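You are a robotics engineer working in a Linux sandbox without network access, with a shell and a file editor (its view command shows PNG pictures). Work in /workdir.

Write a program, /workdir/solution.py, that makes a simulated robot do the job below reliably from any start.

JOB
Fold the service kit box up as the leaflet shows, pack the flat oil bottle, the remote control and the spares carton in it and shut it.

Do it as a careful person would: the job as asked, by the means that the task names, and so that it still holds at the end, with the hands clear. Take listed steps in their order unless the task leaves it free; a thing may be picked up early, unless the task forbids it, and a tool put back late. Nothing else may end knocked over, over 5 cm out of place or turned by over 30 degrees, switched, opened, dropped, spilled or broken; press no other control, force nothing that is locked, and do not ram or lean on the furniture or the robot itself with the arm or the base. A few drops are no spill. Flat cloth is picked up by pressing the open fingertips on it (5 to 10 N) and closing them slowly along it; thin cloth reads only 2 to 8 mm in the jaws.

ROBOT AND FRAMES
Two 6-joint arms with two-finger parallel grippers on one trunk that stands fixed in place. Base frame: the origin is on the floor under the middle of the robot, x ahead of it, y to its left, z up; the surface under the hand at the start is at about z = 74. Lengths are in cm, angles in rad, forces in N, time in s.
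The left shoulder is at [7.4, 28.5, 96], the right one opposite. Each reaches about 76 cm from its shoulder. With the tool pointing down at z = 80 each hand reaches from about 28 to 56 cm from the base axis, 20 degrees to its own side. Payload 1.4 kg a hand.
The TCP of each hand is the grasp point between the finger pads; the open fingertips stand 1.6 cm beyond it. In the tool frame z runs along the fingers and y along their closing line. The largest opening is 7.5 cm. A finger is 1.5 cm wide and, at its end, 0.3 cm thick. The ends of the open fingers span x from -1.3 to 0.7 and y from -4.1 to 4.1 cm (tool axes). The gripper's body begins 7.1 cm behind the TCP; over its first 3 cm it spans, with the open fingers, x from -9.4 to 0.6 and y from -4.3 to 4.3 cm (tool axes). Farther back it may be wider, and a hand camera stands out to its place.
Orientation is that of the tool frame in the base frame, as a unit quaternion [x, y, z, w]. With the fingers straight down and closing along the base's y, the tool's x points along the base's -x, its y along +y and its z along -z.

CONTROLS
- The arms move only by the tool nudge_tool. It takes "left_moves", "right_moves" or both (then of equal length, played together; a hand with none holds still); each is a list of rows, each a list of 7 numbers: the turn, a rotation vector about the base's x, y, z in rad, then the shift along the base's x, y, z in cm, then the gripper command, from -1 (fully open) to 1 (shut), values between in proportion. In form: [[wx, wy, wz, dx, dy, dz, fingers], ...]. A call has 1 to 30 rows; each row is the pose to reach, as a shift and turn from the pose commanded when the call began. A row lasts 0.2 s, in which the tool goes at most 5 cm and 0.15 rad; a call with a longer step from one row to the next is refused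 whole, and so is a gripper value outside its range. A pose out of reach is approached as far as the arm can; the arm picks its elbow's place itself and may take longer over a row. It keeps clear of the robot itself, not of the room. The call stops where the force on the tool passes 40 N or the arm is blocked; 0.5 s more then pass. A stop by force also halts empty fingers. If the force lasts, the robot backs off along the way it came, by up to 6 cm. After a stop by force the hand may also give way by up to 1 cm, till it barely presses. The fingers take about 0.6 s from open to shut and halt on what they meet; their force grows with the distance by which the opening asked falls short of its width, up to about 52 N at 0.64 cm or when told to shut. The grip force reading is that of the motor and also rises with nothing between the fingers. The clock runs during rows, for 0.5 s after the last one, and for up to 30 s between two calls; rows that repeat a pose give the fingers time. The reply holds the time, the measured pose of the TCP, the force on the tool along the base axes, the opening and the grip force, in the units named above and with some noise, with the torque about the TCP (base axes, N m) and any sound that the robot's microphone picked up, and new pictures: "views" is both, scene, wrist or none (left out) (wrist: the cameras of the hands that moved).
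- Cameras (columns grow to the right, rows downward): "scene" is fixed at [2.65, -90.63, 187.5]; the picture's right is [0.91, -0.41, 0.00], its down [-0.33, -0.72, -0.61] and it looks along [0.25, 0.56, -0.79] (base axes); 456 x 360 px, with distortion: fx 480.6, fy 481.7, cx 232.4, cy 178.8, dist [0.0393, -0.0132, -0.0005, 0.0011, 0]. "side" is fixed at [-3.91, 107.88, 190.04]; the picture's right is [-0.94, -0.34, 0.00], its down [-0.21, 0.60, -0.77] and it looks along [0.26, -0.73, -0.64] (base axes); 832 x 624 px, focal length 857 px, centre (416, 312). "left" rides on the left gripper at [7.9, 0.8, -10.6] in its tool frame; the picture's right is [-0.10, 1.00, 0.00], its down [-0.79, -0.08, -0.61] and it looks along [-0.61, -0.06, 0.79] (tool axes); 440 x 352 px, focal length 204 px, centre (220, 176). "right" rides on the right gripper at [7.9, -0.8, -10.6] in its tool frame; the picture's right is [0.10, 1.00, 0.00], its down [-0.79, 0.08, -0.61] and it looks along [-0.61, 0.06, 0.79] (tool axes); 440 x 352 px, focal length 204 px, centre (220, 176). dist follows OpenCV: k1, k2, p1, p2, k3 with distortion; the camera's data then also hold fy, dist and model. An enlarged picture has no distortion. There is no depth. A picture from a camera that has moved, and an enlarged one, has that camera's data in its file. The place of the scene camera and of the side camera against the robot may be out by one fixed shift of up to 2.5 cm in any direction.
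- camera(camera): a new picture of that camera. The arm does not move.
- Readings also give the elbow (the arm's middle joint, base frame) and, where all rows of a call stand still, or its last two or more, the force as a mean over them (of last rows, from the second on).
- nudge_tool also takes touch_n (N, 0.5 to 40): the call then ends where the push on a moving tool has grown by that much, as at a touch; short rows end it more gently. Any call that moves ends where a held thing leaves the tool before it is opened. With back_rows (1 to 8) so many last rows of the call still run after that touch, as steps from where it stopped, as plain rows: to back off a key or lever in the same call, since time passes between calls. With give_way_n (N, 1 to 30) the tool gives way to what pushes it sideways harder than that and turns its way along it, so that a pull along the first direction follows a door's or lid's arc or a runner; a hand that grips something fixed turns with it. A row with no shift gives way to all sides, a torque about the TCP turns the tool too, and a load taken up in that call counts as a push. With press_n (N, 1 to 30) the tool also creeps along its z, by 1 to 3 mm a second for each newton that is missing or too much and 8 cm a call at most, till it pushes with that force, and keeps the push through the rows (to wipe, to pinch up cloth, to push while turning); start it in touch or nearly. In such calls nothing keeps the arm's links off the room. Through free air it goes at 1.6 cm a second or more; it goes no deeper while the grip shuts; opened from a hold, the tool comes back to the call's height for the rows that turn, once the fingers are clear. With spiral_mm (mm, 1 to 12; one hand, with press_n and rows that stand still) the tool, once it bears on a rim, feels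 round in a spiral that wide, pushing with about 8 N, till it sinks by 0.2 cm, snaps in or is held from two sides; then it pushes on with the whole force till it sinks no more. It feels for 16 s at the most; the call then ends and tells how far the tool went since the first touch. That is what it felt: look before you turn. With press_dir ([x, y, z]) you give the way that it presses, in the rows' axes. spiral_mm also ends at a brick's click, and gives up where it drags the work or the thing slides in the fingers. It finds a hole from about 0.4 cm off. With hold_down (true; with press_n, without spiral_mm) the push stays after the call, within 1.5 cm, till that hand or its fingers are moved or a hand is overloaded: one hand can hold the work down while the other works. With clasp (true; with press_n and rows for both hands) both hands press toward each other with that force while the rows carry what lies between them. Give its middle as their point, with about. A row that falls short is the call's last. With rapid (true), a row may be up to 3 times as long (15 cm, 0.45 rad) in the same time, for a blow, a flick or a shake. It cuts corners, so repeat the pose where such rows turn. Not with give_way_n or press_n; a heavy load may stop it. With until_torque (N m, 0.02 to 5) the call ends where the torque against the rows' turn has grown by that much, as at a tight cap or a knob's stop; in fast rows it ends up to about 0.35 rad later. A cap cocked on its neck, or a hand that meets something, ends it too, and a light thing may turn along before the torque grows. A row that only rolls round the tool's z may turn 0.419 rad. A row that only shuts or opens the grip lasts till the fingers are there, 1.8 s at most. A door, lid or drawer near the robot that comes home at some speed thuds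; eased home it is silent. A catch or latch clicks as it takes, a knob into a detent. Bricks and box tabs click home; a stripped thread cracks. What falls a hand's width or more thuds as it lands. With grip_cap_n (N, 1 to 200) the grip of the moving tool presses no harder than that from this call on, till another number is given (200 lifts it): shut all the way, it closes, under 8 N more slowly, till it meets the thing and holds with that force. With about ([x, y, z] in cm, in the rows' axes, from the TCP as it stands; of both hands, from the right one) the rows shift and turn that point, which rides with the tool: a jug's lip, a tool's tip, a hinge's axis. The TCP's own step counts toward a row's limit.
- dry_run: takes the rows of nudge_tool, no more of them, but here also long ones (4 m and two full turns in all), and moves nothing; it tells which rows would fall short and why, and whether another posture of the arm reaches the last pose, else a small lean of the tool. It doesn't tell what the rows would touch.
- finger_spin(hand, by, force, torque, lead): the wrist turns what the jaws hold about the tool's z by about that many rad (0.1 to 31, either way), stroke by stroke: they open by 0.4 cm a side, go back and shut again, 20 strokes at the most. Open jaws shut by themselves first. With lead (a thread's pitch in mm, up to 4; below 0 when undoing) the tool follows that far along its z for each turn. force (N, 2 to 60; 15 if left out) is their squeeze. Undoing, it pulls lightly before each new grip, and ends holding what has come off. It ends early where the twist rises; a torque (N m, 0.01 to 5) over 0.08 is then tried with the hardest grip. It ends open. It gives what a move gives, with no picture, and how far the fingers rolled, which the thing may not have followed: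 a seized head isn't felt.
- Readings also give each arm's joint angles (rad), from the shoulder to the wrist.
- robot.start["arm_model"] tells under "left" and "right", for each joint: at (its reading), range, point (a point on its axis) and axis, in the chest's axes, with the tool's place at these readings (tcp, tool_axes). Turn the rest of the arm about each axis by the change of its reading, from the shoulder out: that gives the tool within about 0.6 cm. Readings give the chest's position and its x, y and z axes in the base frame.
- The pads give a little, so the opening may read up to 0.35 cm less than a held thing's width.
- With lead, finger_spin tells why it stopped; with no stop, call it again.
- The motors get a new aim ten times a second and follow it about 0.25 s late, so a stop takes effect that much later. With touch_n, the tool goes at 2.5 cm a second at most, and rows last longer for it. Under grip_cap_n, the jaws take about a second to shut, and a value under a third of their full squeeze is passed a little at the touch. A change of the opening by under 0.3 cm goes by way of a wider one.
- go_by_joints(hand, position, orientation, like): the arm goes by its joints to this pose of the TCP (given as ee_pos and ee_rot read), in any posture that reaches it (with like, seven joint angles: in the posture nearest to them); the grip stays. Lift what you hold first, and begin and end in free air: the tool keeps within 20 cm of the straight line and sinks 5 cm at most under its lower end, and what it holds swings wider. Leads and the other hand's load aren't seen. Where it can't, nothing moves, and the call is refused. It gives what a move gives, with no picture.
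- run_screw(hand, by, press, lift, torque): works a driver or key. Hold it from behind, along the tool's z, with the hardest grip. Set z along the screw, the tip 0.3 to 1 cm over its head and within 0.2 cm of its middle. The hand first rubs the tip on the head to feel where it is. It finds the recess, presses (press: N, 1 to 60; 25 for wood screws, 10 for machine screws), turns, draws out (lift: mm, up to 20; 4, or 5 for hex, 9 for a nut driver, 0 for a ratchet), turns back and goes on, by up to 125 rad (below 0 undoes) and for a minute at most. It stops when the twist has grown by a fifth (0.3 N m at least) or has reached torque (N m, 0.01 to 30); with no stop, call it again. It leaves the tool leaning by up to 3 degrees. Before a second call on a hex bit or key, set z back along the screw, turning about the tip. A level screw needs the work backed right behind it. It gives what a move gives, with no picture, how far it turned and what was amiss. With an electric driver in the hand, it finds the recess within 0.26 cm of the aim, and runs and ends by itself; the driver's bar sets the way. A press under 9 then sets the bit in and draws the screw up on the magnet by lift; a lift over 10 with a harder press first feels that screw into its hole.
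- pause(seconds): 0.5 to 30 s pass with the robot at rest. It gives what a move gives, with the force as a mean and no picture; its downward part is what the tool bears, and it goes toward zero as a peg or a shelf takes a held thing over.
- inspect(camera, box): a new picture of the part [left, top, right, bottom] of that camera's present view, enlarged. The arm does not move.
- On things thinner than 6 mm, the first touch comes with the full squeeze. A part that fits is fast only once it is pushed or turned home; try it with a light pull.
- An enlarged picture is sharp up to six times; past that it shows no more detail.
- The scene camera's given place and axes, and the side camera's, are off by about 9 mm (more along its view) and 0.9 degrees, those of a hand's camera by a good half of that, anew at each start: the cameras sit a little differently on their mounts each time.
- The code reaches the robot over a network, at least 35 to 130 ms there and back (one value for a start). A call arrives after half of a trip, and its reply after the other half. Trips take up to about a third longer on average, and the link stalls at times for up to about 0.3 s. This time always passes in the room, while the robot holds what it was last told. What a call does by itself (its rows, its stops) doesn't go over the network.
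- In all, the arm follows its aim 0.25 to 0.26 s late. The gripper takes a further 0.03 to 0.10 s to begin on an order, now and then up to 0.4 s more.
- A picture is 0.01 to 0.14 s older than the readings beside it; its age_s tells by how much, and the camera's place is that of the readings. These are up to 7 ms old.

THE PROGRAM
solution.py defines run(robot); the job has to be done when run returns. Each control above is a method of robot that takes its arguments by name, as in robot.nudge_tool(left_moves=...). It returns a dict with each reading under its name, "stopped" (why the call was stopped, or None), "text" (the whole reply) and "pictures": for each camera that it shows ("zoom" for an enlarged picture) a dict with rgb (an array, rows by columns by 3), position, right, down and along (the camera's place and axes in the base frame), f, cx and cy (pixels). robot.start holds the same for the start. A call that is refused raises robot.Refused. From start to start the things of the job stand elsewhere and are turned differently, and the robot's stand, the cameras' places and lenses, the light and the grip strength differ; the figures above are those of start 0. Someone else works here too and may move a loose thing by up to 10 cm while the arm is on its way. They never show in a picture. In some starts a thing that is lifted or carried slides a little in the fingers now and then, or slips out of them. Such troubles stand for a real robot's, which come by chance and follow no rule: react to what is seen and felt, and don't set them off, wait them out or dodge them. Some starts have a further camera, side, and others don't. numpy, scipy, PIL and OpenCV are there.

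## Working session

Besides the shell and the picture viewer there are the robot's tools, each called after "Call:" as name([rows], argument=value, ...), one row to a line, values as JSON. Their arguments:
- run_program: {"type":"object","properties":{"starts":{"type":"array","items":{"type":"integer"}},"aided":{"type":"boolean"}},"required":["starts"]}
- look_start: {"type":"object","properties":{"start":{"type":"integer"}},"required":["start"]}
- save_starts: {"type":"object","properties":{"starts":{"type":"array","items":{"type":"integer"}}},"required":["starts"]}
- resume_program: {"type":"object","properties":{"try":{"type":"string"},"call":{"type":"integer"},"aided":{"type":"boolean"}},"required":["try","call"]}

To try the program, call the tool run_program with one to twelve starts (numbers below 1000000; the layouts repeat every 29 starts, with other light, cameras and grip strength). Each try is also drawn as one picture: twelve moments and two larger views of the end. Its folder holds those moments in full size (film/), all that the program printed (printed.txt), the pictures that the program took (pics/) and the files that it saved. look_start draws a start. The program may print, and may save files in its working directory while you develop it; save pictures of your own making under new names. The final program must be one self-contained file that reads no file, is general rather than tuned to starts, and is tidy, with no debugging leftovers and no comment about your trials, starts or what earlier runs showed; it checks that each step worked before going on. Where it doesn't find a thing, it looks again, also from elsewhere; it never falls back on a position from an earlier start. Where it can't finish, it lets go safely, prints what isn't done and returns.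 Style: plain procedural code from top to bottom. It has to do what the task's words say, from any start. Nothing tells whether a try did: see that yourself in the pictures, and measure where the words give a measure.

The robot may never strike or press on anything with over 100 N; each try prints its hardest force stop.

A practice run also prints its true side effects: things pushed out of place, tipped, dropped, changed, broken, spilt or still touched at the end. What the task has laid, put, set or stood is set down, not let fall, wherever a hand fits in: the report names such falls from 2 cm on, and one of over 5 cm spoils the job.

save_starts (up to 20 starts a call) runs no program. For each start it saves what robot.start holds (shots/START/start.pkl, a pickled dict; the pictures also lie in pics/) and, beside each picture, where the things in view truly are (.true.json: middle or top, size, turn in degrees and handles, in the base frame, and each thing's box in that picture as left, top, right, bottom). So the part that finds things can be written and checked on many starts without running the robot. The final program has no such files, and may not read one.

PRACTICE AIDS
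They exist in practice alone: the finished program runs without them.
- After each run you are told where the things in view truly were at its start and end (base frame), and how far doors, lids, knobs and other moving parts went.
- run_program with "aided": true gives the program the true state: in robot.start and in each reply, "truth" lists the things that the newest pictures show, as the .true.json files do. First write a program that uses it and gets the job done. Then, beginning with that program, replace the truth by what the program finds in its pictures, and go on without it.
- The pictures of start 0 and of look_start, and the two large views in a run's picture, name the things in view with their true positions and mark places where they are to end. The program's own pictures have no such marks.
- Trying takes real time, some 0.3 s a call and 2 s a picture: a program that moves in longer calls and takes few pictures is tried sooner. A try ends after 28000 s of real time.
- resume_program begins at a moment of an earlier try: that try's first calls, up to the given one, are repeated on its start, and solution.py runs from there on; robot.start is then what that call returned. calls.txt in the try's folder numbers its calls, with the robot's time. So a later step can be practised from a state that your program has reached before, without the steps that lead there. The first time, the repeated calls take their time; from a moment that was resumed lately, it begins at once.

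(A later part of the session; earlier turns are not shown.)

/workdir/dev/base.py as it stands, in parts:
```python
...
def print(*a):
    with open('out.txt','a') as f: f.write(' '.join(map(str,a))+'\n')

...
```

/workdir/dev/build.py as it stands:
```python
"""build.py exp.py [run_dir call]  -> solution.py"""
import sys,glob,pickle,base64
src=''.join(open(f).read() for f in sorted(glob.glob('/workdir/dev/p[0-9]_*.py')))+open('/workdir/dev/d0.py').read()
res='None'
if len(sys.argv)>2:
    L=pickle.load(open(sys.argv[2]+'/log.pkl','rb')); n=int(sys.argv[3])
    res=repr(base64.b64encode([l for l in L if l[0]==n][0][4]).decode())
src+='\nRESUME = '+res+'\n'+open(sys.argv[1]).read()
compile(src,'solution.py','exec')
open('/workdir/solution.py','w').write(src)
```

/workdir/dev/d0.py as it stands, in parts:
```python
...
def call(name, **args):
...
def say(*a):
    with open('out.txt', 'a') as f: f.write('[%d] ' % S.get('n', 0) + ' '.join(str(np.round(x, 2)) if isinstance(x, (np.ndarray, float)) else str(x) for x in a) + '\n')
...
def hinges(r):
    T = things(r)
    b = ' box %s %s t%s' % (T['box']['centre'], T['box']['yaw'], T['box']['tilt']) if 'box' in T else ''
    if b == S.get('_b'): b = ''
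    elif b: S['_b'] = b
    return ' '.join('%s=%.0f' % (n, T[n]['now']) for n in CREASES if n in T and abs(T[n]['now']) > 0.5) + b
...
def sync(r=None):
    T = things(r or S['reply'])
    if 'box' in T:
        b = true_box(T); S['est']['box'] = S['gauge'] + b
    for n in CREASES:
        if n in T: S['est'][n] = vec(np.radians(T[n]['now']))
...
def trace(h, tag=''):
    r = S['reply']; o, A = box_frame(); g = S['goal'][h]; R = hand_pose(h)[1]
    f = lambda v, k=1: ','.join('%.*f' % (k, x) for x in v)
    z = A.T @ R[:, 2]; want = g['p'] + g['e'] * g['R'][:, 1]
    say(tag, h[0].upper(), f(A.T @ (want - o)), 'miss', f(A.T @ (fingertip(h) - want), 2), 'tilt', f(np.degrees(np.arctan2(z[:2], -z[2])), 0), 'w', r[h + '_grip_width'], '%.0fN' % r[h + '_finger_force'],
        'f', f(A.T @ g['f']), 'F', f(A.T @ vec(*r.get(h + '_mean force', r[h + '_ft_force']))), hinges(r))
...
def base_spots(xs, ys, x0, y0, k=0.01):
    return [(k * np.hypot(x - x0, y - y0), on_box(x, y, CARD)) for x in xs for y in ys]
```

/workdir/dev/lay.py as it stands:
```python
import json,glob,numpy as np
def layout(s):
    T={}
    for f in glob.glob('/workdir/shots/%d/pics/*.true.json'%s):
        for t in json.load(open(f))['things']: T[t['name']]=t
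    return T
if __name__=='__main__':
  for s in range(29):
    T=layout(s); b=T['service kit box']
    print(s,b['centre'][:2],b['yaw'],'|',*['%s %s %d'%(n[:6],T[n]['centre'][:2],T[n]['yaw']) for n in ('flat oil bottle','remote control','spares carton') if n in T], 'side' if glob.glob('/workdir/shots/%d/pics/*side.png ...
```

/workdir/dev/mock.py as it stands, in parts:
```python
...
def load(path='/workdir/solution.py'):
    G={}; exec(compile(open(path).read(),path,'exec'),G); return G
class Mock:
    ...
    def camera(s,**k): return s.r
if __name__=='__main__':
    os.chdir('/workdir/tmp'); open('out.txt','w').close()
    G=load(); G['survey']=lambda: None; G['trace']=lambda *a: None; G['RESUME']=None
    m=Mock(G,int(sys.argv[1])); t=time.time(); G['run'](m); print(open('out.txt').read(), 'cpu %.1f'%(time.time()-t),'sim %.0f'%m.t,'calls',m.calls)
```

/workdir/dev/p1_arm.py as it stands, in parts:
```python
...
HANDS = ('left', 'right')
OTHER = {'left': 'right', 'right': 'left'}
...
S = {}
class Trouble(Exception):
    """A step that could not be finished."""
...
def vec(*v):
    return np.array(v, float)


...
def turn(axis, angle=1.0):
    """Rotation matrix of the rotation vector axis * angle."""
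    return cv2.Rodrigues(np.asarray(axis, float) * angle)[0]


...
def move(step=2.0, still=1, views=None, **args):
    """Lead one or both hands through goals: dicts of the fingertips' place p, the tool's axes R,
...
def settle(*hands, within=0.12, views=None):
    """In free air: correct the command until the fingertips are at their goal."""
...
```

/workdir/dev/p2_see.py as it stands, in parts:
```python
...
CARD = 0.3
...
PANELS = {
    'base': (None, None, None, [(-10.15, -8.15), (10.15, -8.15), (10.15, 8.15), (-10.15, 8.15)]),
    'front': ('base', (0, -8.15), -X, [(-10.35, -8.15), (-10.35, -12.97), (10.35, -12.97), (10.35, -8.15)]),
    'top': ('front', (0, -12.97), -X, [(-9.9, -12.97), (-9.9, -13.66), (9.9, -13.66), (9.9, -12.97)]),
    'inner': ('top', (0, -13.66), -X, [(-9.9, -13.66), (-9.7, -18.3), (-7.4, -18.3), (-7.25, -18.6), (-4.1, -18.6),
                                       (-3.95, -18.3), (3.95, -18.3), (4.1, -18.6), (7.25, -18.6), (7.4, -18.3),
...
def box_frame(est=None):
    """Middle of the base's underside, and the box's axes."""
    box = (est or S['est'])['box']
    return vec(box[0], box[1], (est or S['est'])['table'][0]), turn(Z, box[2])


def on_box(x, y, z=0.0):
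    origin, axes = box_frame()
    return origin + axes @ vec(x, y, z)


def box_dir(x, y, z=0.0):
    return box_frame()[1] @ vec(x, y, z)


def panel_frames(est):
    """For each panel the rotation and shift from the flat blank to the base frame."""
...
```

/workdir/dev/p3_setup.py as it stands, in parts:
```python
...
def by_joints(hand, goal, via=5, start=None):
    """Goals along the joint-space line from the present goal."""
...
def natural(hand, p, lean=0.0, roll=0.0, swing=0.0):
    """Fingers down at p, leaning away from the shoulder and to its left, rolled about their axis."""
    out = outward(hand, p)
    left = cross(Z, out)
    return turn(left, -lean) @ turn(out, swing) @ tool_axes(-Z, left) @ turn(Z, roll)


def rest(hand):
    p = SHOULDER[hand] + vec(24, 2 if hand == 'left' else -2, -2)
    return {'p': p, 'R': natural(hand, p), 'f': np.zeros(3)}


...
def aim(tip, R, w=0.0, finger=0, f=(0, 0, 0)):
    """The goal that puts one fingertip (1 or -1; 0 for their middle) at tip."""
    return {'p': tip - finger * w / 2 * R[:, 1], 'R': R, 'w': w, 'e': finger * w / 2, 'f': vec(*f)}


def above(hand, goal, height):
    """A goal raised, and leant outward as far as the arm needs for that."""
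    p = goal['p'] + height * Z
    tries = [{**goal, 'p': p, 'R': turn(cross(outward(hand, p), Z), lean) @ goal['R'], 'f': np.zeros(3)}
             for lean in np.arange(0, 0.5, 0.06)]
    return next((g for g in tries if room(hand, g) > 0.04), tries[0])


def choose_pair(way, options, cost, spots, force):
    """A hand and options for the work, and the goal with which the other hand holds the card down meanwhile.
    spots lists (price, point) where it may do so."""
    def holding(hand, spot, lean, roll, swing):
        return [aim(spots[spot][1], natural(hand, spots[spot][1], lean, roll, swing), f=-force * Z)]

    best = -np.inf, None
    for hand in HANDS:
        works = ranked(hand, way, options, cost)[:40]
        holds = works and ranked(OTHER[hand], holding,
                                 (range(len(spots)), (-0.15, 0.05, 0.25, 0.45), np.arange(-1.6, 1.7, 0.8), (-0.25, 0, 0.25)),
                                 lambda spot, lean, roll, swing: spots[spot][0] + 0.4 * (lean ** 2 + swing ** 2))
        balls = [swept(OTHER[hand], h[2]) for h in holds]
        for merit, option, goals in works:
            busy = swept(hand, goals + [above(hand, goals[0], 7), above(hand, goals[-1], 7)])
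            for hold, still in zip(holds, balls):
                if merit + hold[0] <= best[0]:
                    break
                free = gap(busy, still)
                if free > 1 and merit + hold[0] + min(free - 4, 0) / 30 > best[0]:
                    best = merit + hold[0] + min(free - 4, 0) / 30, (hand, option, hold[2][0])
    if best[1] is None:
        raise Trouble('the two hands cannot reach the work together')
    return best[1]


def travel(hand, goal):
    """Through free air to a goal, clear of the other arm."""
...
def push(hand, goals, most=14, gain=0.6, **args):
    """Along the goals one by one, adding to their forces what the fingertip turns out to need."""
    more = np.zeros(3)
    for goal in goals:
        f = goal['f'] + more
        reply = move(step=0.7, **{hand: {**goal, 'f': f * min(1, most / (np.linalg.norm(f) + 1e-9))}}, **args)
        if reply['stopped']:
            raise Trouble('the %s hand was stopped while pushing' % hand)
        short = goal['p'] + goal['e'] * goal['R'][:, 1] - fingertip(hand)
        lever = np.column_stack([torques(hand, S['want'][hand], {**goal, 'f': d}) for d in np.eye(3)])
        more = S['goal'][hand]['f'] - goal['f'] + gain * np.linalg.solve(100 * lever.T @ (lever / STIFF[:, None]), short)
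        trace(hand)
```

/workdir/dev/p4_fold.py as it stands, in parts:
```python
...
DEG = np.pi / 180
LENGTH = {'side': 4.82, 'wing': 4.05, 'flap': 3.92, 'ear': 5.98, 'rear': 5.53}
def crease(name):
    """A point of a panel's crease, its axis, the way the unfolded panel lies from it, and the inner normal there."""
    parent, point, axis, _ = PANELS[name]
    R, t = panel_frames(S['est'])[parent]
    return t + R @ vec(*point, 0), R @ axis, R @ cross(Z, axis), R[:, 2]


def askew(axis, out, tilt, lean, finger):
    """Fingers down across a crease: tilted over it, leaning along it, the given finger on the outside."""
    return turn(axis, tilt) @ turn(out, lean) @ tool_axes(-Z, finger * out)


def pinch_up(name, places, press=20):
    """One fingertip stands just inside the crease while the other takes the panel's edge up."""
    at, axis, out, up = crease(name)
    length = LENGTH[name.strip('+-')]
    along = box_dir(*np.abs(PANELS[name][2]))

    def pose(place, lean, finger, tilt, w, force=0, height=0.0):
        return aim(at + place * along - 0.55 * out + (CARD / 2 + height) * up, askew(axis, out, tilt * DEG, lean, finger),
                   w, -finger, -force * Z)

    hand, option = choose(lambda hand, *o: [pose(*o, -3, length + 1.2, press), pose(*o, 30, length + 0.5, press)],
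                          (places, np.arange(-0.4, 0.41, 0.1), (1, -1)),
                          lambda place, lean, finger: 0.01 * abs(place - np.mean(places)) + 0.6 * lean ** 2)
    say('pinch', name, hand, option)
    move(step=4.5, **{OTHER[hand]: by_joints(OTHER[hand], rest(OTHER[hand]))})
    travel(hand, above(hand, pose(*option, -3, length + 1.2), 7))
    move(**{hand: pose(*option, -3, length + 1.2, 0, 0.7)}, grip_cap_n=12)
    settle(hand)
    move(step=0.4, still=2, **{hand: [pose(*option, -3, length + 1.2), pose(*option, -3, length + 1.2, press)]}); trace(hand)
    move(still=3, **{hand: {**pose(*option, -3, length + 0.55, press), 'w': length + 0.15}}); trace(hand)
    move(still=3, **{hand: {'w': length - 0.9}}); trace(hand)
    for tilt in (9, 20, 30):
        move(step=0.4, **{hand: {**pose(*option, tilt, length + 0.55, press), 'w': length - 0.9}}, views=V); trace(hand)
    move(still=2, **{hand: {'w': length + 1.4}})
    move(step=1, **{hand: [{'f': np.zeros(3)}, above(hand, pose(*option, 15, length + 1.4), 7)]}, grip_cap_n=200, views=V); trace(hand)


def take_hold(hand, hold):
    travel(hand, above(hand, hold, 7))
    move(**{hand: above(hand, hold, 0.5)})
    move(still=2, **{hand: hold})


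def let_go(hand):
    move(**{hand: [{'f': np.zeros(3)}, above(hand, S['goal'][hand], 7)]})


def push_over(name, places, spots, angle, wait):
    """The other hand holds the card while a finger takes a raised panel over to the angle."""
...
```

Call:
run_program(starts=[7], aided=true)

```text
start 7: the program ran to its end; ended at 123 s after 51 calls; force stops 0; side effects: none; picture: runs/024_start7/film.png
truly, at the start (base frame, cm): service kit box middle [41.3, -7.9, 74.1], turned -10.0 degrees; flat oil bottle middle [42.3, -39.9, 75.0], turned 101.0 degrees; service kit box inside top [41.3, -7.7, 74.3], turned -10.0 degrees; remote control middle [30.0, -34.9, 74.8], turned -107.0 degrees; spares carton middle [30.3, 27.5, 75.0], turned -177.0 degrees; service kit box left back ear middle [30.9, 4.7, 74.1], turned to 0.0 degrees (shut 90.0, open 0.0); service kit box inner wall middle [38.4, -23.6, 74.1], turned to -0.0 degrees (shut 90.0, open 0.0); service kit box wall top middle [38.9, -21.0, 74.1], turned to -0.0 degrees (shut 90.0, open 0.0); service kit box front wall middle [39.4, -18.3, 74.1], turned to -0.0 degrees (shut 90.0, open 0.0); service kit box left side middle [28.9, -5.6, 74.1], turned to 0.0 degrees (shut 90.0, open 0.0); service kit box left front ear middle [27.0, -16.2, 74.1], turned to -0.0 degrees (shut 90.0, open 0.0); service kit box left lid wing middle [33.7, 14.8, 74.1], turned to 0.0 degrees (shut 90.0, open 0.0); service kit box back wall middle [43.2, 2.5, 74.1], turned to -0.0 degrees (shut 90.0, open 0.0); service kit box right front ear middle [51.7, -20.7, 74.1], turned to -0.0 degrees (shut 90.0, open 0.0); service kit box lid middle [45.0, 12.4, 74.1], turned to 0.0 degrees (shut 90.0, open 0.0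); service kit box right side middle [53.7, -10.1, 74.1], turned to 0.0 degrees (shut 90.0, open 0.0)
truly, at the end (base frame, cm): service kit box middle [41.3, -7.9, 74.1], turned -10.0 degrees; flat oil bottle middle [42.3, -39.9, 75.0], turned 101.0 degrees; service kit box inside top [41.3, -7.7, 74.3], turned -10.0 degrees; remote control middle [30.0, -34.9, 74.8], turned -107.0 degrees; spares carton middle [30.3, 27.5, 75.0], turned -177.0 degrees; service kit box left side middle [31.2, -6.0, 76.6], turned to 87.7 degrees (shut 90.0, open 0.0); service kit box left back ear middle [32.4, 4.4, 76.5], turned to -14.0 degrees (shut 90.0, open 0.0); service kit box front wall middle [39.3, -18.3, 74.2], turned to 0.1 degrees (shut 90.0, open 0.0); service kit box right side middle [53.6, -10.2, 74.2], turned to 0.1 degrees (shut 90.0, open 0.0); service kit box wall top middle [38.8, -21.0, 74.2], turned to 0.0 degrees (shut 90.0, open 0.0); service kit box right front ear middle [51.7, -20.7, 74.2], turned to 0.0 degrees (shut 90.0, open 0.0); service kit box inner wall middle [38.4, -23.6, 74.2], turned to 0.0 degrees (shut 90.0, open 0.0); service kit box back wall middle [43.2, 2.5, 74.2], turned to 0.1 degrees (shut 90.0, open 0.0); service kit box left front ear middle [28.6, -16.4, 76.5], turned to -14.1 degrees (shut 90.0, open 0.0); service kit box right back ear middle [55.5, 0.2, 74.2], turned to 0.2 degrees (shut 90.0, open 0.0); service kit box left lid wing middle [33.7, 14.8, 74.2], turned to 0.1 degrees (shut 90.0, open 0.0)
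truly, parts that move: service kit box left back ear turns from 90 (shut) to 0 (open) degrees: 0 at the start, -29.9 to 0.1 on the way, -14 at the end; service kit box inner wall turns from 90 (shut) to 0 (open) degrees: -0 at the start, -0 to -0 on the way, 0 at the end; service kit box wall top turns from 90 (shut) to 0 (open) degrees: -0 at the start, -0 to -0 on the way, 0 at the end; service kit box front wall turns from 90 (shut) to 0 (open) degrees: -0 at the start, -0 to 0.2 on the way, 0.1 at the end; service kit box left side turns from 90 (shut) to 0 (open) degrees: 0 at the start, 0 to 147.2 on the way, 87.7 at the end; service kit box left front ear turns from 90 (shut) to 0 (open) degrees: -0 at the start, -30 to -0 on the way, -14.1 at the end; service kit box left lid wing turns from 90 (shut) to 0 (open) degrees: 0 at the start, 0 to 0.1 on the way, 0.1 at the end; service kit box back wall turns from 90 (shut) to 0 (open) degrees: -0 at the start, -0 to 0.1 on the way, 0.1 at the end
```

```bash
cd /workdir; cat runs/024*/out.txt
```

```text
[12] agree [168, 104, 123, 141, 107, 144, 98, 106, 125, 136]
[12] gauge [0.74 0.78 0.02] [73.92]
[12] pinch side- right (0, np.float64(-1.1102230246251565e-16), 1)
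[19]  R -9.6,0.0,0.3 miss 0.17,0.40,0.55 tilt 2,1 w 5.96 0N f 0.0,0.0,-20.0 F 4.2,-0.1,26.5  box [41.3, -7.9, 74.1] -10.0 t0
[20]  R -9.6,0.0,0.3 miss -0.15,0.46,0.47 tilt 2,1 w 5.48 13N f 0.0,0.0,-20.0 F -2.0,-0.9,24.9  box [41.1, -7.8, 74.1] -11.0 t0
[21]  R -9.6,0.0,0.3 miss -0.15,0.46,0.47 tilt 2,1 w 5.48 12N f 0.0,0.0,-20.0 F -2.1,-1.0,24.9 
[22]  R -9.6,-0.0,0.3 miss -0.03,0.32,0.48 tilt -8,0 w 5.42 9N f 0.0,0.0,-20.0 F -3.6,-1.2,23.8 side-=12
[23]  R -9.6,-0.0,0.3 miss 0.00,0.32,0.48 tilt -19,0 w 5.26 10N f 0.0,0.0,-20.0 F -2.7,-1.6,22.7 side-=25
[24]  R -9.6,-0.0,0.3 miss 0.34,0.28,0.16 tilt -30,1 w 3.82 0N f 0.0,0.0,-20.0 F -0.8,-2.0,22.8 side-=13 box [41.2, -7.8, 74.1] -10.0 t0
[26]  R -9.6,0.0,7.3 miss -0.04,-0.08,-0.16 tilt -15,-0 w 6.22 0N f 0.0,0.0,0.0 F 1.6,1.0,-1.1 side-=13 box [41.2, -7.9, 74.1] -10.0 t0
[27] push side- left (5, -0.2, np.float64(0.20000000000000007), -1) hold [ 4.  -3.   0.3] [-0.07  0.24 -0.97]
[31]  R 4.0,-3.0,0.3 miss -0.12,-0.04,0.39 tilt -6,13 w 0.0 46N f 0.0,0.0,-22.0 F 0.0,-0.2,25.9 side-=13
[36]  L -15.7,5.0,0.5 miss -0.19,-0.03,0.12 tilt 11,-12 w 6.56 0N f 0.0,0.0,0.0 F -1.0,-1.0,8.5 side-=13
[37]  L -14.7,5.0,1.1 miss 0.02,0.17,-0.38 tilt 11,-11 w 6.56 1N f 2.5,-0.0,0.0 F -3.7,1.3,-0.3 side-=12
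[38]  L -14.2,5.0,2.2 miss -0.05,0.46,-0.33 tilt 11,-11 w 6.6 3N f 6.5,0.1,1.4 F -6.8,1.8,-0.1 side-=28
[39]  L -13.5,5.0,3.0 miss -0.27,0.51,-0.46 tilt 11,-11 w 6.6 3N f 5.6,-0.1,2.3 F -6.7,2.6,-1.6 side-=39
[40]  L -12.5,5.0,3.7 miss -0.25,0.42,-0.18 tilt 11,-11 w 6.6 3N f 4.5,-0.3,3.4 F -7.2,2.7,0.7 side-=55
[41]  L -11.5,5.0,4.2 miss 0.63,0.41,0.27 tilt 13,-12 w 6.58 2N f 4.1,-0.6,3.6 F -5.5,2.4,0.3 side-=81
[42]  L -10.3,5.0,3.6 miss 1.37,0.36,0.69 tilt 14,-12 w 6.58 2N f 5.3,-1.2,3.0 F -4.7,2.6,0.1 side-=109
[43]  L -9.4,5.0,3.5 miss 1.36,-0.72,0.58 tilt 14,-14 w 6.56 1N f 4.2,-2.0,-0.0 F -4.6,1.6,1.0 side-=122
[44]  L -8.5,5.0,3.2 miss 1.19,-0.81,0.38 tilt 14,-14 w 6.56 1N f 2.6,-1.6,-2.0 F -3.4,0.9,4.2 side-=134
[45]  L -7.8,5.0,2.6 miss 0.57,-0.93,0.83 tilt 13,-14 w 6.56 0N f 0.6,-1.1,-3.1 F -3.1,0.3,6.7 side-=136 ear-=-4 rear-=-4
[46]  L -7.2,5.0,1.9 miss -0.11,-0.90,0.99 tilt 12,-14 w 6.54 0N f -0.7,-0.7,-5.7 F -1.8,0.9,11.4 side-=141 ear-=-14 rear-=-14
[47]  L -7.2,5.0,1.9 miss 0.02,-0.99,0.90 tilt 12,-14 w 6.54 0N f 0.2,-0.4,-8.3 F -2.7,0.5,14.0 side-=144 ear-=-20 rear-=-20
[48]  R 4.0,-3.0,0.3 miss -0.08,-0.07,0.38 tilt -6,14 w 0.0 45N f 0.0,0.0,-22.0 F -0.1,0.1,26.3 side-=147 ear-=-30 rear-=-30 box [41.3, -7.9, 74.1] -10.0 t0
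[49]  L -12.1,5.0,11.3 miss 0.31,-0.02,-0.57 tilt 12,-12 w 6.56 0N f 0.0,0.0,0.0 F -0.7,0.6,-1.0 side-=88 ear-=-14 rear-=-14
[51] side-=88 ear-=-14 rear-=-14
[51] Traceback (most recent call last):
  File "solution.py", line 836, in run
    main(robot)
    ~~~~^^^^^^^
  File "solution.py", line 876, in main
    pinch_up(name,(-5,-2.5,0,2.5,5))
    ~~~~~~~~^^^^^^^^^^^^^^^^^^^^^^^^
  File "solution.py", line 713, in pinch_up
    hand, option = choose(lambda hand, *o: [pose(*o, -3, length + 1.2, press), pose(*o, 30, length + 0.5, press)],
                   ~~~~~~^^^^^^^^^^^^^^^^^^^^^^^^^^^^^^^^^^^^^^^^^^^^^^^^^^^^^^^^^^^^^^^^^^^^^^^^^^^^^^^^^^^^^^^^^
                          (places, np.arange(-0.4, 0.41, 0.1), (1, -1)),
                          ^^^^^^^^^^^^^^^^^^^^^^^^^^^^^^^^^^^^^^^^^^^^^^
                          lambda place, lean, finger: 0.01 * abs(place - np.mean(places)) + 0.6 * lean ** 2)
                          ^^^^^^^^^^^^^^^^^^^^^^^^^^^^^^^^^^^^^^^^^^^^^^^^^^^^^^^^^^^^^^^^^^^^^^^^^^^^^^^^^^
  File "solution.py", line 601, in choose
    raise Trouble('no hand can reach the work')
<run_path>.Trouble: no hand can reach the work
```

```bash
cd /workdir; cat > dev/e17.py <<'E'
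def soft(name, places, spots, angle, wait):
    at, axis, out, up = crease(name)
    length = LENGTH[name.strip('+-')]
    along = box_dir(*np.abs(PANELS[name][2]))
    def pose(place, tilt, lean, finger, a, off=0.0, lap=0.0, C=0, T=0, down=0):
        M = turn(axis, a * DEG); ray, normal = M @ out, M @ up
        tip = length * ray - CARD / 2 * normal - lap * up + off * out if a < 90 else (length - lap) * ray - (CARD / 2 + off) * normal
        return aim(at + place * along + tip, askew(axis, out, tilt, lean, finger), 6.5, finger, -C * ray + T * normal - down * Z)
    hand, option, hold = choose_pair(lambda hand, *o: [pose(*o, 0, 0.8), pose(*o, 90, 0, 1.4, 0, 6), pose(*o, angle, 0, 1.4, 0, 8)],
                                     (places, (-0.08, -0.2), np.arange(-0.45, 0.46, 0.15), (1, -1)),
                                     lambda place, tilt, lean, finger: 0.005 * abs(place - np.mean(places)) + 0.6 * lean ** 2 + .2 * abs(tilt),
                                     spots, 22)
    say('soft', name, hand, option, 'hold', box_frame()[1].T @ (hold['p'] - on_box(0, 0)), hold['R'][:, 2])
    move(step=4.5, **{hand: by_joints(hand, rest(hand))})
    take_hold(OTHER[hand], hold); trace(OTHER[hand])
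    P = lambda *a, **k: pose(*option, *a, **k)
    travel(hand, above(hand, P(0, .5), 7))
    move(**{hand: above(hand, P(0, .5), .8)}); settle(hand); trace(hand)
    for rep, C in enumerate((10, 8)):
        move(step=.4, still=2, **{hand: P(0, .5, down=2)}); trace(hand)
        move(step=.4, still=2, **{hand: P(0, 0, C=C, down=1), OTHER[hand]: {'f': hold['f'] + 4 * out}}, views=V); trace(hand); trace(OTHER[hand])
        for a, T in ((6, 2.5), (14, 4.7), (24, 4.7), (34, 4.7)):
            move(step=.4, **{hand: P(a, C=C, T=T)}, views=V); trace(hand)
        move(step=.5, **{hand: [P(25, C=3, T=3), P(15, .8, .3), P(15, .8, .8)], OTHER[hand]: hold}, views=V); trace(hand); trace(OTHER[hand])
        break
    push(hand, [P(a, 0, lap, C=4.7 / np.tan(a * DEG) * k, T=4.7 * k) for a, lap, k in ((18, 1., .1), (32, 1., .8), (48, 1., 1), (64, 1.2, .9), (80, 1.4, .8))], views=V)
    push(hand, [P(a, 0, 1.4, T=5) for a in (100, 120, 138, angle, angle)], views=V)
    call('pause', seconds=wait); trace(OTHER[hand])
    move(step=1, **{hand: [P(a, .1, 1.4) for a in (angle - 20, 110, 90)] + [P(80, 1, 1.4), above(hand, P(80, 1, 1.4), 7)]}, views=V)
    trace(hand)
    let_go(OTHER[hand])
def main(robot):
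    S['est']['table'] = S['est']['table'] + .42
    for h in HANDS: S['goal'][h]['w'] = max(S['goal'][h]['w'], 0)
    soft('side+', (-5,-2.5,0,2.5,5), base_spots(-np.array([0,2,4,5.5]),(-6,-3,0,3,6),0,0),150,12)
    sync(call('camera',camera='side')); say(hinges(S['reply']))
E
python3 dev/build.py dev/e17.py runs/024_start7 51
```

```text
(no output)
```

Call:
resume_program(try="024_start7", call=51, aided=true)

```text
start 7: the program ran to its end; ended at 187 s after 30 calls; force stops 0; side effects: none; picture: runs/025_start7/film.png
truly, at the start (base frame, cm): service kit box middle [41.3, -7.9, 74.1], turned -10.0 degrees; flat oil bottle middle [42.3, -39.9, 75.0], turned 101.0 degrees; service kit box inside top [41.3, -7.7, 74.3], turned -10.0 degrees; remote control middle [30.0, -34.9, 74.8], turned -107.0 degrees; spares carton middle [30.3, 27.5, 75.0], turned -177.0 degrees; service kit box left back ear middle [30.9, 4.7, 74.1], turned to 0.0 degrees (shut 90.0, open 0.0); service kit box inner wall middle [38.4, -23.6, 74.1], turned to -0.0 degrees (shut 90.0, open 0.0); service kit box wall top middle [38.9, -21.0, 74.1], turned to -0.0 degrees (shut 90.0, open 0.0); service kit box front wall middle [39.4, -18.3, 74.1], turned to -0.0 degrees (shut 90.0, open 0.0); service kit box left side middle [28.9, -5.6, 74.1], turned to 0.0 degrees (shut 90.0, open 0.0); service kit box left front ear middle [27.0, -16.2, 74.1], turned to -0.0 degrees (shut 90.0, open 0.0); service kit box left lid wing middle [33.7, 14.8, 74.1], turned to 0.0 degrees (shut 90.0, open 0.0); service kit box back wall middle [43.2, 2.5, 74.1], turned to -0.0 degrees (shut 90.0, open 0.0); service kit box right front ear middle [51.7, -20.7, 74.1], turned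 to -0.0 degrees (shut 90.0, open 0.0); service kit box lid middle [45.0, 12.4, 74.1], turned to 0.0 degrees (shut 90.0, open 0.0); service kit box right side middle [53.7, -10.1, 74.1], turned to 0.0 degrees (shut 90.0, open 0.0)
truly, at the end (base frame, cm): service kit box middle [39.9, -8.1, 74.1], turned -17.0 degrees; flat oil bottle middle [42.3, -39.9, 75.0], turned 101.0 degrees; service kit box inside top [40.0, -7.9, 74.3], turned -17.0 degrees; remote control middle [30.0, -34.9, 74.8], turned -107.0 degrees; spares carton middle [30.3, 27.5, 75.0], turned -177.0 degrees; service kit box back wall middle [43.0, 2.0, 74.2], turned to 0.2 degrees (shut 90.0, open 0.0); service kit box left back ear middle [32.5, 5.0, 76.5], turned to -13.9 degrees (shut 90.0, open 0.0); service kit box left side middle [30.1, -5.2, 76.6], turned to 87.6 degrees (shut 90.0, open 0.0); service kit box right side middle [52.0, -11.7, 74.2], turned to 0.0 degrees (shut 90.0, open 0.0); service kit box right front ear middle [48.9, -22.0, 74.2], turned to 0.0 degrees (shut 90.0, open 0.0); service kit box lid middle [45.8, 11.7, 74.2], turned to -0.2 degrees (shut 90.0, open 0.0); service kit box front wall middle [36.9, -18.3, 74.2], turned to 0.2 degrees (shut 90.0, open 0.0); service kit box right back ear middle [55.0, -1.6, 74.2], turned to 0.2 degrees (shut 90.0, open 0.0); service kit box wall top middle [36.1, -20.9, 74.2], turned to 0.0 degrees (shut 90.0, open 0.0); service kit box left lid wing middle [34.8, 15.2, 74.2], turned to 0.1 degrees (shut 90.0, open 0.0); service kit box left front ear middle [26.4, -15.2, 76.5], turned to -14.0 degrees (shut 90.0, open 0.0)
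truly, parts that move: service kit box left back ear turns from 90 (shut) to 0 (open) degrees: 0 at the start, -29.9 to 0.1 on the way, -13.9 at the end; service kit box inner wall turns from 90 (shut) to 0 (open) degrees: -0 at the start, -0 to -0 on the way, 0 at the end; service kit box wall top turns from 90 (shut) to 0 (open) degrees: -0 at the start, -0 to -0 on the way, 0 at the end; service kit box front wall turns from 90 (shut) to 0 (open) degrees: -0 at the start, -0 to 0.2 on the way, 0.2 at the end; service kit box left side turns from 90 (shut) to 0 (open) degrees: 0 at the start, 0 to 147.2 on the way, 87.6 at the end; service kit box left front ear turns from 90 (shut) to 0 (open) degrees: -0 at the start, -30 to -0 on the way, -14 at the end; service kit box left lid wing turns from 90 (shut) to 0 (open) degrees: 0 at the start, 0 to 0.1 on the way, 0.1 at the end; service kit box back wall turns from 90 (shut) to 0 (open) degrees: -0 at the start, -0 to 0.3 on the way, 0.2 at the end
```

```bash
cd /workdir; cat runs/025*/out.txt
```

```text
[51] soft side+ right (-5, -0.08, np.float64(0.29999999999999977), -1) hold [-4.   6.   0.3] [ 0.04 -0.03 -1.  ]
[55]  L -4.0,6.0,0.3 miss 0.06,0.19,-0.25 tilt 3,-2 w 0.0 44N f 0.0,0.0,-22.0 F -1.4,0.1,24.8 side-=88 ear-=-14 rear-=-14 box [41.3, -7.9, 74.1] -10.0 t0
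[60]  R 15.5,-5.0,0.8 miss -0.03,-0.18,-0.39 tilt -5,17 w 6.5 0N f 0.0,0.0,0.0 F 2.2,0.1,0.5 side-=88 rear-=-14
[61]  R 15.5,-5.0,0.0 miss -0.29,-0.27,0.12 tilt -5,17 w 6.48 0N f 0.0,0.0,-2.0 F 0.9,-0.1,4.8 side-=88 rear-=-14
[62]  R 15.0,-5.0,0.0 miss -0.36,-0.41,-0.02 tilt -5,17 w 6.58 5N f -10.0,0.0,-1.0 F 11.8,-0.9,1.2 side-=88 rear-=-14 box [41.2, -7.9, 74.1] -11.0 t0
[62]  L -4.0,6.0,0.3 miss 0.03,0.30,-0.29 tilt 2,-2 w 0.0 46N f 4.0,-0.0,-22.0 F -4.2,0.3,24.2 side-=88 rear-=-14
[63]  R 15.0,-5.0,0.5 miss -0.68,-0.76,-0.31 tilt -6,16 w 6.58 4N f -10.2,0.0,1.4 F 9.5,-2.9,-1.6 side+=4 side-=88 rear-=-14 box [40.9, -8.0, 74.1] -12.0 t0
[64]  R 14.9,-5.0,1.2 miss -1.07,-1.31,-0.35 tilt -7,15 w 6.58 5N f -10.8,0.0,2.1 F 9.7,-2.3,-1.5 side+=11 side-=88 rear-=-14 box [40.6, -8.1, 74.1] -14.0 t0
[65]  R 14.6,-5.0,2.0 miss -1.43,-1.86,-0.96 tilt -7,14 w 6.58 6N f -11.0,0.0,0.2 F 11.7,-1.9,-3.1 side+=12 side-=88 rear-=-14 box [40.2, -8.1, 74.1] -16.0 t0
[66]  R 14.2,-5.0,2.7 miss -9.45,-1.63,-1.54 tilt -23,13 w 6.5 0N f -10.9,-0.0,-1.7 F 0.5,0.3,0.5 side-=88 ear-=-14 rear-=-14 box [39.9, -8.1, 74.1] -17.0 t0
[67]  R 15.6,-5.0,0.5 miss -0.20,-0.19,0.02 tilt -5,17 w 6.5 0N f 0.0,0.0,0.0 F -0.2,-0.1,0.2 side-=88 ear-=-14 rear-=-14
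[67]  L -4.0,6.0,0.3 miss -0.56,0.05,-0.32 tilt 1,-2 w 0.0 46N f 0.0,0.0,-22.0 F -0.7,-0.6,24.6 side-=88 ear-=-14 rear-=-14
[68]  R 14.8,-5.0,0.5 miss -1.20,-0.35,-0.60 tilt -7,16 w 6.5 1N f -1.5,0.0,-0.0 F 2.0,1.1,0.1 side-=88 rear-=-14
[69]  R 14.3,-5.0,1.6 miss -5.76,-1.14,-1.28 tilt -16,15 w 6.5 0N f -6.4,0.1,0.5 F -1.0,-0.7,-0.7 side-=88 rear-=-14
[70]  R 13.5,-5.0,2.6 miss -1.55,0.09,-0.53 tilt -8,17 w 6.5 0N f -1.6,0.6,-0.1 F 1.6,0.2,-0.3 side-=88 rear-=-14
[71]  R 12.4,-5.0,3.2 miss 0.73,0.25,0.17 tilt -3,18 w 6.5 0N f 1.0,0.3,0.2 F 2.9,0.4,-0.2 side-=88 rear-=-14
[72]  R 11.1,-5.0,3.5 miss 1.09,0.06,0.24 tilt -2,18 w 6.5 0N f 1.4,0.2,0.3 F 1.7,0.7,-0.5 side-=88 rear-=-14
[73]  R 9.7,-5.0,3.5 miss -4.32,-1.07,-1.29 tilt -13,15 w 6.5 0N f -4.9,0.0,-0.9 F 0.1,-0.3,-0.9 side-=88 ear-=-14 rear-=-14
[74]  R 8.6,-5.0,3.2 miss -1.91,-0.46,-1.10 tilt -8,16 w 6.5 0N f -1.5,0.3,-2.1 F 0.8,-0.4,-0.1 side-=88 rear-=-14
[75]  R 7.7,-5.0,2.5 miss -0.19,-0.10,-0.50 tilt -5,17 w 6.5 0N f 0.5,0.3,-1.8 F 2.2,0.5,-0.8 side-=88 rear-=-14
[76]  R 7.3,-5.0,2.0 miss 0.47,-0.03,-0.19 tilt -4,17 w 6.5 0N f 1.2,0.2,-1.3 F 1.0,1.6,0.0 side-=88 rear-=-14
[77]  R 7.3,-5.0,2.0 miss 0.27,-0.05,-0.11 tilt -4,17 w 6.5 0N f 0.7,0.2,-0.5 F 1.8,0.2,-0.5 side-=88 rear-=-14
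[78]  L -4.0,6.0,0.3 miss -0.52,0.11,-0.31 tilt 1,-2 w 0.0 45N f 0.0,0.0,-22.0 F -0.6,-0.3,25.0 side-=88 rear-=-14
[79]  R 12.1,-5.0,10.5 miss -0.01,-0.29,-0.14 tilt -5,17 w 6.5 0N f 0.0,0.0,0.0 F -0.8,0.6,-0.8 side-=88 ear-=-14 rear-=-14
[81] side-=88 ear-=-14 rear-=-14
```

```bash
cd /workdir; python3 - <<'E'
s=open('dev/p3_setup.py').read()
s=s.replace('''        lever = np.column_stack''','''        trace(hand)
        if np.linalg.norm(short) > 3.5:
            move(**{hand: {'f': np.zeros(3)}})
            raise Trouble('the %s hand lost its touch' % hand)
        lever = np.column_stack''').replace('''short)
        trace(hand)
''','''short)
''')
open('dev/p3_setup.py','w').write(s)
s=open('dev/p4_fold.py').read()
s=s.replace('press=20','press=18').replace('pose(*option, 30','pose(*option, 25').replace('pose(*o, 30','pose(*o, 25').replace('(9, 20, 30)','(9, 18, 25)')
s=s.replace('''def choose_pair''','''def choose_pair''')
s+='''

def on_panel(name, x, y, angle=None):
    """A point of the flat blank, and the card's inner normal there, with that panel at an angle."""
    R, t = panel_frames(S['est'] if angle is None else {**S['est'], name: vec(angle * DEG)})[name]
    return t + R @ vec(x, y, 0), R[:, 2]


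def turn_ear(name, angle, wait):
    """The shut fingers go round the corner and take the ear in with them."""
    sx, sy = (1 if '+' in name else -1), (1 if 'rear' in name else -1)
    begin = S['est'][name][0] / DEG

    def pose(hand, lean, roll, a, off=0.0, force=0.0):
        p, normal = on_panel(name, sx * 12.3, sy * 11.9, a)
        return aim(p - (0.8 + off) * normal, natural(hand, on_box(sx * 10, sy * 9), lean, roll), f=force * normal)

    hand, option, hold = choose_pair(lambda hand, *o: [pose(hand, *o, begin, 1), pose(hand, *o, 60), pose(hand, *o, angle)],
                                     ((0, 0.15, 0.3, 0.45), np.arange(-1.6, 1.7, 0.4)), lambda lean, roll: 0.5 * lean ** 2,
                                     base_spots(-sx * vec(-3, 0, 3, 6), -sy * vec(-2, 0, 2, 4), 0, 0), 16)
    say('ear', name, hand, option, 'hold', box_frame()[1].T @ (hold['p'] - on_box(0, 0)), hold['R'][:, 2])
    move(step=4.5, **{hand: by_joints(hand, rest(hand))})
    take_hold(OTHER[hand], hold)
    start = pose(hand, *option, begin, 1)
    travel(hand, above(hand, start, 6))
    move(**{hand: start})
    push(hand, [pose(hand, *option, a, 0, 1.5) for a in np.r_[np.linspace(begin + 20, angle, 7), angle]], most=6, views=V)
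    call('pause', seconds=wait)
    move(step=1, **{hand: [pose(hand, *option, a, 0.1) for a in (angle - 25, 90, 65)] + [above(hand, pose(hand, *option, 65), 6)]}, views=V)
    trace(hand)
    let_go(OTHER[hand])
'''
open('dev/p4_fold.py','w').write(s)
E
cat > dev/e18.py <<'E'
def main(robot):
    S['est']['table'] = S['est']['table'] + .35
    name='side+'; s=1
    pinch_up(name,(-5,-2.5,0,2.5,5))
    S['est'][name]=vec(.2); sync()
    push_over(name,(-3,-1.5,0,1.5,3),base_spots(-s*np.array([0,2,4,5.5]),(-3,0,3),0,0),150,12)
    S['est'][name]=vec(1.5); sync(call('camera',camera='side')); say(hinges(S['reply']))
    for name in ('ear+','ear-','rear+','rear-'):
        turn_ear(name,135,3)
        sync()
    sync(call('camera',camera='side')); say(hinges(S['reply']))
E
cat > dev/mk.sh <<'E'
#!/bin/bash
# mk.sh exp [run call] : build, then dry-run on the mock
cd /workdir; python3 dev/build.py "$@"
E
python3 - <<'E'
s=open('/workdir/dev/mock.py').read()
s=s[:s.index("if __name__")]+'''if __name__=='__main__':
    os.chdir('/workdir/tmp'); open('out.txt','w').close()
    G=load(); G['survey']=lambda: None; G['trace']=lambda *a: None
    m=Mock(G,int(sys.argv[1]))
    if len(sys.argv)>2:
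        L=pickle.load(open('/workdir/'+sys.argv[2]+'/log.pkl','rb')); m.r=[l for l in L if l[0]==int(sys.argv[3])][0][3]; m.r['text']=''; m.r['pictures']={}; m.start=m.r
    t=time.time(); G['run'](m); print(open('out.txt').read(), 'cpu %.1f'%(time.time()-t),'sim %.0f'%m.t,'calls',m.calls)
'''
open('/workdir/dev/mock.py','w').write(s)
E
python3 dev/build.py dev/e18.py runs/024_start7 51; python3 dev/mock.py 7 runs/024_start7 51
```

```text
[51] pinch side+ right (-5, np.float64(0.09999999999999987), -1)
[62] push side+ right (-3, -0.05, np.float64(0.4), -1) hold [-5.5  3.   0.3] [ 0.03 -0.04 -1.  ]
[83] 
[83] ear ear+ right (0, np.float64(-0.40000000000000036)) hold [-3.   4.   0.3] [ 0.04 -0.03 -1.  ]
[101] ear ear- right (0, np.float64(-1.2000000000000002)) hold [0.  0.  0.3] [-0.01 -0.34 -0.94]
[118] ear rear+ left (0.3, np.float64(1.1999999999999993)) hold [-6.  -2.   0.3] [ 0.2   0.15 -0.97]
[135] ear rear- left (0, np.float64(-1.6)) hold [0.  0.  0.3] [ 0.04  0.03 -1.  ]
[153] 
 cpu 6.5 sim 225 calls 95
```

Call:
resume_program(try="024_start7", call=51, aided=true)

```text
start 7: the program ran to its end; ended at 232 s after 47 calls; force stops 0; side effects: kit box is still touched; picture: runs/026_start7/film.png
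truly, at the start (base frame, cm): service kit box middle [41.3, -7.9, 74.1], turned -10.0 degrees; flat oil bottle middle [42.3, -39.9, 75.0], turned 101.0 degrees; service kit box inside top [41.3, -7.7, 74.3], turned -10.0 degrees; remote control middle [30.0, -34.9, 74.8], turned -107.0 degrees; spares carton middle [30.3, 27.5, 75.0], turned -177.0 degrees; service kit box left back ear middle [30.9, 4.7, 74.1], turned to 0.0 degrees (shut 90.0, open 0.0); service kit box inner wall middle [38.4, -23.6, 74.1], turned to -0.0 degrees (shut 90.0, open 0.0); service kit box wall top middle [38.9, -21.0, 74.1], turned to -0.0 degrees (shut 90.0, open 0.0); service kit box front wall middle [39.4, -18.3, 74.1], turned to -0.0 degrees (shut 90.0, open 0.0); service kit box left side middle [28.9, -5.6, 74.1], turned to 0.0 degrees (shut 90.0, open 0.0); service kit box left front ear middle [27.0, -16.2, 74.1], turned to -0.0 degrees (shut 90.0, open 0.0); service kit box left lid wing middle [33.7, 14.8, 74.1], turned to 0.0 degrees (shut 90.0, open 0.0); service kit box back wall middle [43.2, 2.5, 74.1], turned to -0.0 degrees (shut 90.0, open 0.0); service kit box right front ear middle [51.7, -20.7, 74.1], turned to -0.0 degrees (shut 90.0, open 0.0); service kit box lid middle [45.0, 12.4, 74.1], turned to 0.0 degrees (shut 90.0, open 0.0); service kit box right side middle [53.7, -10.1, 74.1], turned to 0.0 degrees (shut 90.0, open 0.0)
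truly, at the end (base frame, cm): service kit box middle [41.2, -8.0, 74.1], turned -11.0 degrees; flat oil bottle middle [42.3, -39.9, 75.0], turned 101.0 degrees; service kit box inside top [41.2, -7.9, 74.3], turned -11.0 degrees; remote control middle [30.0, -34.9, 74.8], turned -107.0 degrees; spares carton middle [30.3, 27.5, 75.0], turned -177.0 degrees; service kit box right front ear middle [50.2, -20.7, 76.3], turned to -1.3 degrees (shut 90.0, open 0.0); service kit box wall top middle [38.7, -21.1, 74.2], turned to 0.0 degrees (shut 90.0, open 0.0); service kit box front wall middle [39.2, -18.4, 74.2], turned to 0.1 degrees (shut 90.0, open 0.0); service kit box inner wall middle [38.1, -23.7, 74.2], turned to 0.0 degrees (shut 90.0, open 0.0); service kit box left side middle [31.1, -6.1, 76.6], turned to 87.5 degrees (shut 90.0, open 0.0); service kit box back wall middle [43.2, 2.3, 74.1], turned to 0.1 degrees (shut 90.0, open 0.0); service kit box left back ear middle [32.5, 4.3, 76.5], turned to -13.9 degrees (shut 90.0, open 0.0); service kit box right side middle [52.2, -10.2, 76.3], turned to 63.6 degrees (shut 90.0, open 0.0); service kit box left front ear middle [28.4, -16.4, 76.5], turned to -14.0 degrees (shut 90.0, open 0.0); service kit box right back ear middle [54.2, 0.1, 76.3], turned to -0.2 degrees (shut 90.0, open 0.0); service kit box lid middle [45.1, 12.2, 74.2], turned to -0.1 degrees (shut 90.0, open 0.0)
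truly, parts that move: service kit box left back ear turns from 90 (shut) to 0 (open) degrees: 0 at the start, -14 to 0 on the way, -13.9 at the end; service kit box inner wall turns from 90 (shut) to 0 (open) degrees: -0 at the start, -0 to -0 on the way, 0 at the end; service kit box wall top turns from 90 (shut) to 0 (open) degrees: -0 at the start, -0 to -0 on the way, 0 at the end; service kit box front wall turns from 90 (shut) to 0 (open) degrees: -0 at the start, -0 to 0.1 on the way, 0.1 at the end; service kit box left side turns from 90 (shut) to 0 (open) degrees: 0 at the start, 0 to 87.7 on the way, 87.5 at the end; service kit box left front ear turns from 90 (shut) to 0 (open) degrees: -0 at the start, -14.1 to -0 on the way, -14 at the end; service kit box left lid wing turns from 90 (shut) to 0 (open) degrees: 0 at the start, 0 to 0.1 on the way, 0.1 at the end; service kit box back wall turns from 90 (shut) to 0 (open) degrees: -0 at the start, -0 to 0.2 on the way, 0.1 at the end
```

```bash
cd /workdir; cat runs/026*/out.txt
```

```text
[51] pinch side+ right (-5, np.float64(0.09999999999999987), -1)
[58]  R 9.6,-5.0,0.3 miss 0.10,0.20,0.21 tilt -2,6 w 6.0 0N f 0.0,0.0,-18.0 F -2.5,0.7,21.0 side-=88 ear-=-14 box [41.3, -7.9, 74.1] -10.0 t0
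[59]  R 9.6,-5.0,0.3 miss 0.21,0.12,0.00 tilt -2,6 w 5.42 13N f 0.0,0.0,-18.0 F 1.2,0.7,18.5 side-=88 ear-=-14
[60]  R 9.6,-5.0,0.3 miss 0.16,0.09,-0.04 tilt -2,6 w 5.4 12N f 0.0,0.0,-18.0 F 1.1,0.6,17.5 side-=88 ear-=-14
[61]  R 9.6,-5.0,0.3 miss 0.10,0.26,-0.02 tilt 10,7 w 5.36 9N f 0.0,0.0,-18.0 F 1.1,-0.3,17.6 side+=14 side-=88 ear-=-14
[62]  R 9.6,-5.0,0.3 miss -0.21,0.25,-0.17 tilt 18,7 w 3.84 0N f 0.0,0.0,-18.0 F 0.6,0.1,16.6 side+=5 side-=88 ear-=-14 box [41.4, -7.9, 74.2] -10.0 t0
[63]  R 9.6,-5.0,0.3 miss -0.22,0.34,-0.24 tilt 25,7 w 3.82 0N f 0.0,0.0,-18.0 F -0.3,1.3,16.5 side+=5 side-=88 ear-=-14
[65]  R 9.6,-5.0,7.3 miss -0.01,0.09,-0.07 tilt 15,6 w 6.22 0N f 0.0,0.0,0.0 F -1.3,-0.5,0.3 side+=5 side-=88 ear-=-14 box [41.4, -7.9, 74.1] -10.0 t0
[65] push side+ right (-3, -0.05, np.float64(0.4), -1) hold [-5.5  3.   0.3] [ 0.03 -0.04 -1.  ]
[69]  L -5.5,3.0,0.3 miss -0.01,-0.31,-0.01 tilt 3,-3 w 0.0 41N f 0.0,0.0,-22.0 F -0.0,-0.8,26.3 side+=5 side-=88 ear-=-14 rear-=-14
[74]  R 15.8,-3.0,-0.1 miss -0.14,0.19,0.15 tilt -3,23 w 6.46 0N f 0.0,0.0,0.0 F 0.2,0.7,5.5 side+=5 side-=88 ear-=-14 rear-=-14
[75]  R 14.9,-3.0,0.6 miss -0.11,0.03,-0.53 tilt -3,23 w 6.5 1N f -2.5,-0.0,0.0 F 1.9,-0.1,0.0 side+=6 side-=88 ear-=-14 rear-=-14
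[76]  R 14.5,-3.0,1.8 miss -0.00,0.04,-0.44 tilt -3,23 w 6.56 4N f -7.6,-0.2,1.0 F 8.6,0.6,-2.0 side+=21 side-=88 ear-=-14 rear-=-14
[77]  R 13.7,-3.0,2.9 miss 0.04,-0.26,-0.39 tilt -3,23 w 6.54 3N f -7.3,-0.5,2.0 F 8.4,-0.0,-1.3 side+=36 side-=88 ear-=-14 rear-=-14 box [41.2, -8.0, 74.1] -11.0 t0
[78]  R 12.7,-3.0,3.7 miss -0.07,-0.31,-0.31 tilt -3,23 w 6.52 2N f -6.2,-0.4,2.7 F 7.8,-0.2,-1.1 side+=54 side-=88 ear-=-14 rear-=-14
[79]  R 11.6,-3.0,4.3 miss -0.32,-0.32,-0.01 tilt -4,22 w 6.5 2N f -5.7,-0.2,3.1 F 5.7,0.2,0.5 side+=74 side-=88 ear-=-14 rear-=-14
[80]  R 10.3,-3.0,3.6 miss -1.26,-0.15,0.48 tilt -5,22 w 6.5 2N f -7.1,0.1,2.8 F 4.8,-0.3,2.6 side+=103 side-=88 ear-=-14 rear-=-14
[81]  R 9.4,-3.0,3.5 miss -1.28,-0.13,-0.09 tilt -6,22 w 6.5 1N f -5.4,0.5,-0.9 F 3.7,-0.4,3.2 side+=120 side-=88 ear-=-14 rear-=-14
[82]  R 8.6,-3.0,3.2 miss -0.66,-0.06,-0.57 tilt -4,23 w 6.5 2N f -3.7,0.6,-3.1 F 3.0,0.7,3.0 side+=133 side-=88 ear-=-14 rear-=-14
[83]  R 7.8,-3.0,2.7 miss 0.04,-0.13,-0.28 tilt -3,23 w 6.5 1N f -2.5,0.4,-3.5 F 3.6,-0.0,2.8 side+=134 side-=88 ear-=-14 rear-=-14
[84]  R 7.3,-3.0,2.0 miss 1.03,0.04,-0.02 tilt -1,23 w 6.5 2N f -1.4,0.3,-3.9 F 3.8,-0.1,3.2 side+=134 side-=88 ear-=-14 rear-=-14
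[85] NOTE ['right hand out of reach, approached as far as the arm can: row 1 (row 1: the arm would meet the other arm; short by 0.3 cm and 0.017 rad)']
[85]  R 8.1,-3.1,1.8 miss 0.00,0.00,0.00 tilt -1,23 w 6.5 1N f 0.0,0.0,0.0 F 3.0,-0.3,1.9 side+=134 side-=88 ear-=-14 rear-=-14
[86]  L -5.5,3.0,0.3 miss -0.00,-0.29,-0.03 tilt 3,-2 w 0.0 42N f 0.0,0.0,-22.0 F -0.5,-0.1,26.6 side+=134 side-=88 ear-=-14 rear-=-14
[87]  R 12.1,-3.0,11.4 miss -3.34,-1.26,-1.55 tilt -9,21 w 6.48 0N f 0.0,0.0,0.0 F -0.9,0.1,-0.9 side+=79 side-=88 ear-=-14 rear-=-14
[89] side+=79 side-=88 ear-=-14 rear-=-14
[89] ear ear+ right (0, np.float64(-0.40000000000000036)) hold [-3.   2.   0.3] [ 0.03 -0.04 -1.  ]
[97]  R 9.9,-11.9,2.4 miss -4.36,-0.80,-1.14 tilt -8,2 w 0.0 45N f -1.4,0.5,0.3 F 2.3,1.4,-0.8 side+=64 ear+=-1 side-=88 ear-=-14 rear-=-14
[98] Traceback (most recent call last):
  File "solution.py", line 870, in run
    main(robot)
    ~~~~^^^^^^^
  File "solution.py", line 915, in main
    turn_ear(name,135,3)
    ~~~~~~~~^^^^^^^^^^^^
  File "solution.py", line 804, in turn_ear
    push(hand, [pose(hand, *option, a, 0, 1.5) for a in np.r_[np.linspace(begin + 20, angle, 7), angle]], most=6, views=V)
    ~~~~^^^^^^^^^^^^^^^^^^^^^^^^^^^^^^^^^^^^^^^^^^^^^^^^^^^^^^^^^^^^^^^^^^^^^^^^^^^^^^^^^^^^^^^^^^^^^^^^^^^^^^^^^^^^^^^^^^
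  File "solution.py", line 683, in push
    raise Trouble('the %s hand lost its touch' % hand)
<run_path>.Trouble: the right hand lost its touch
```

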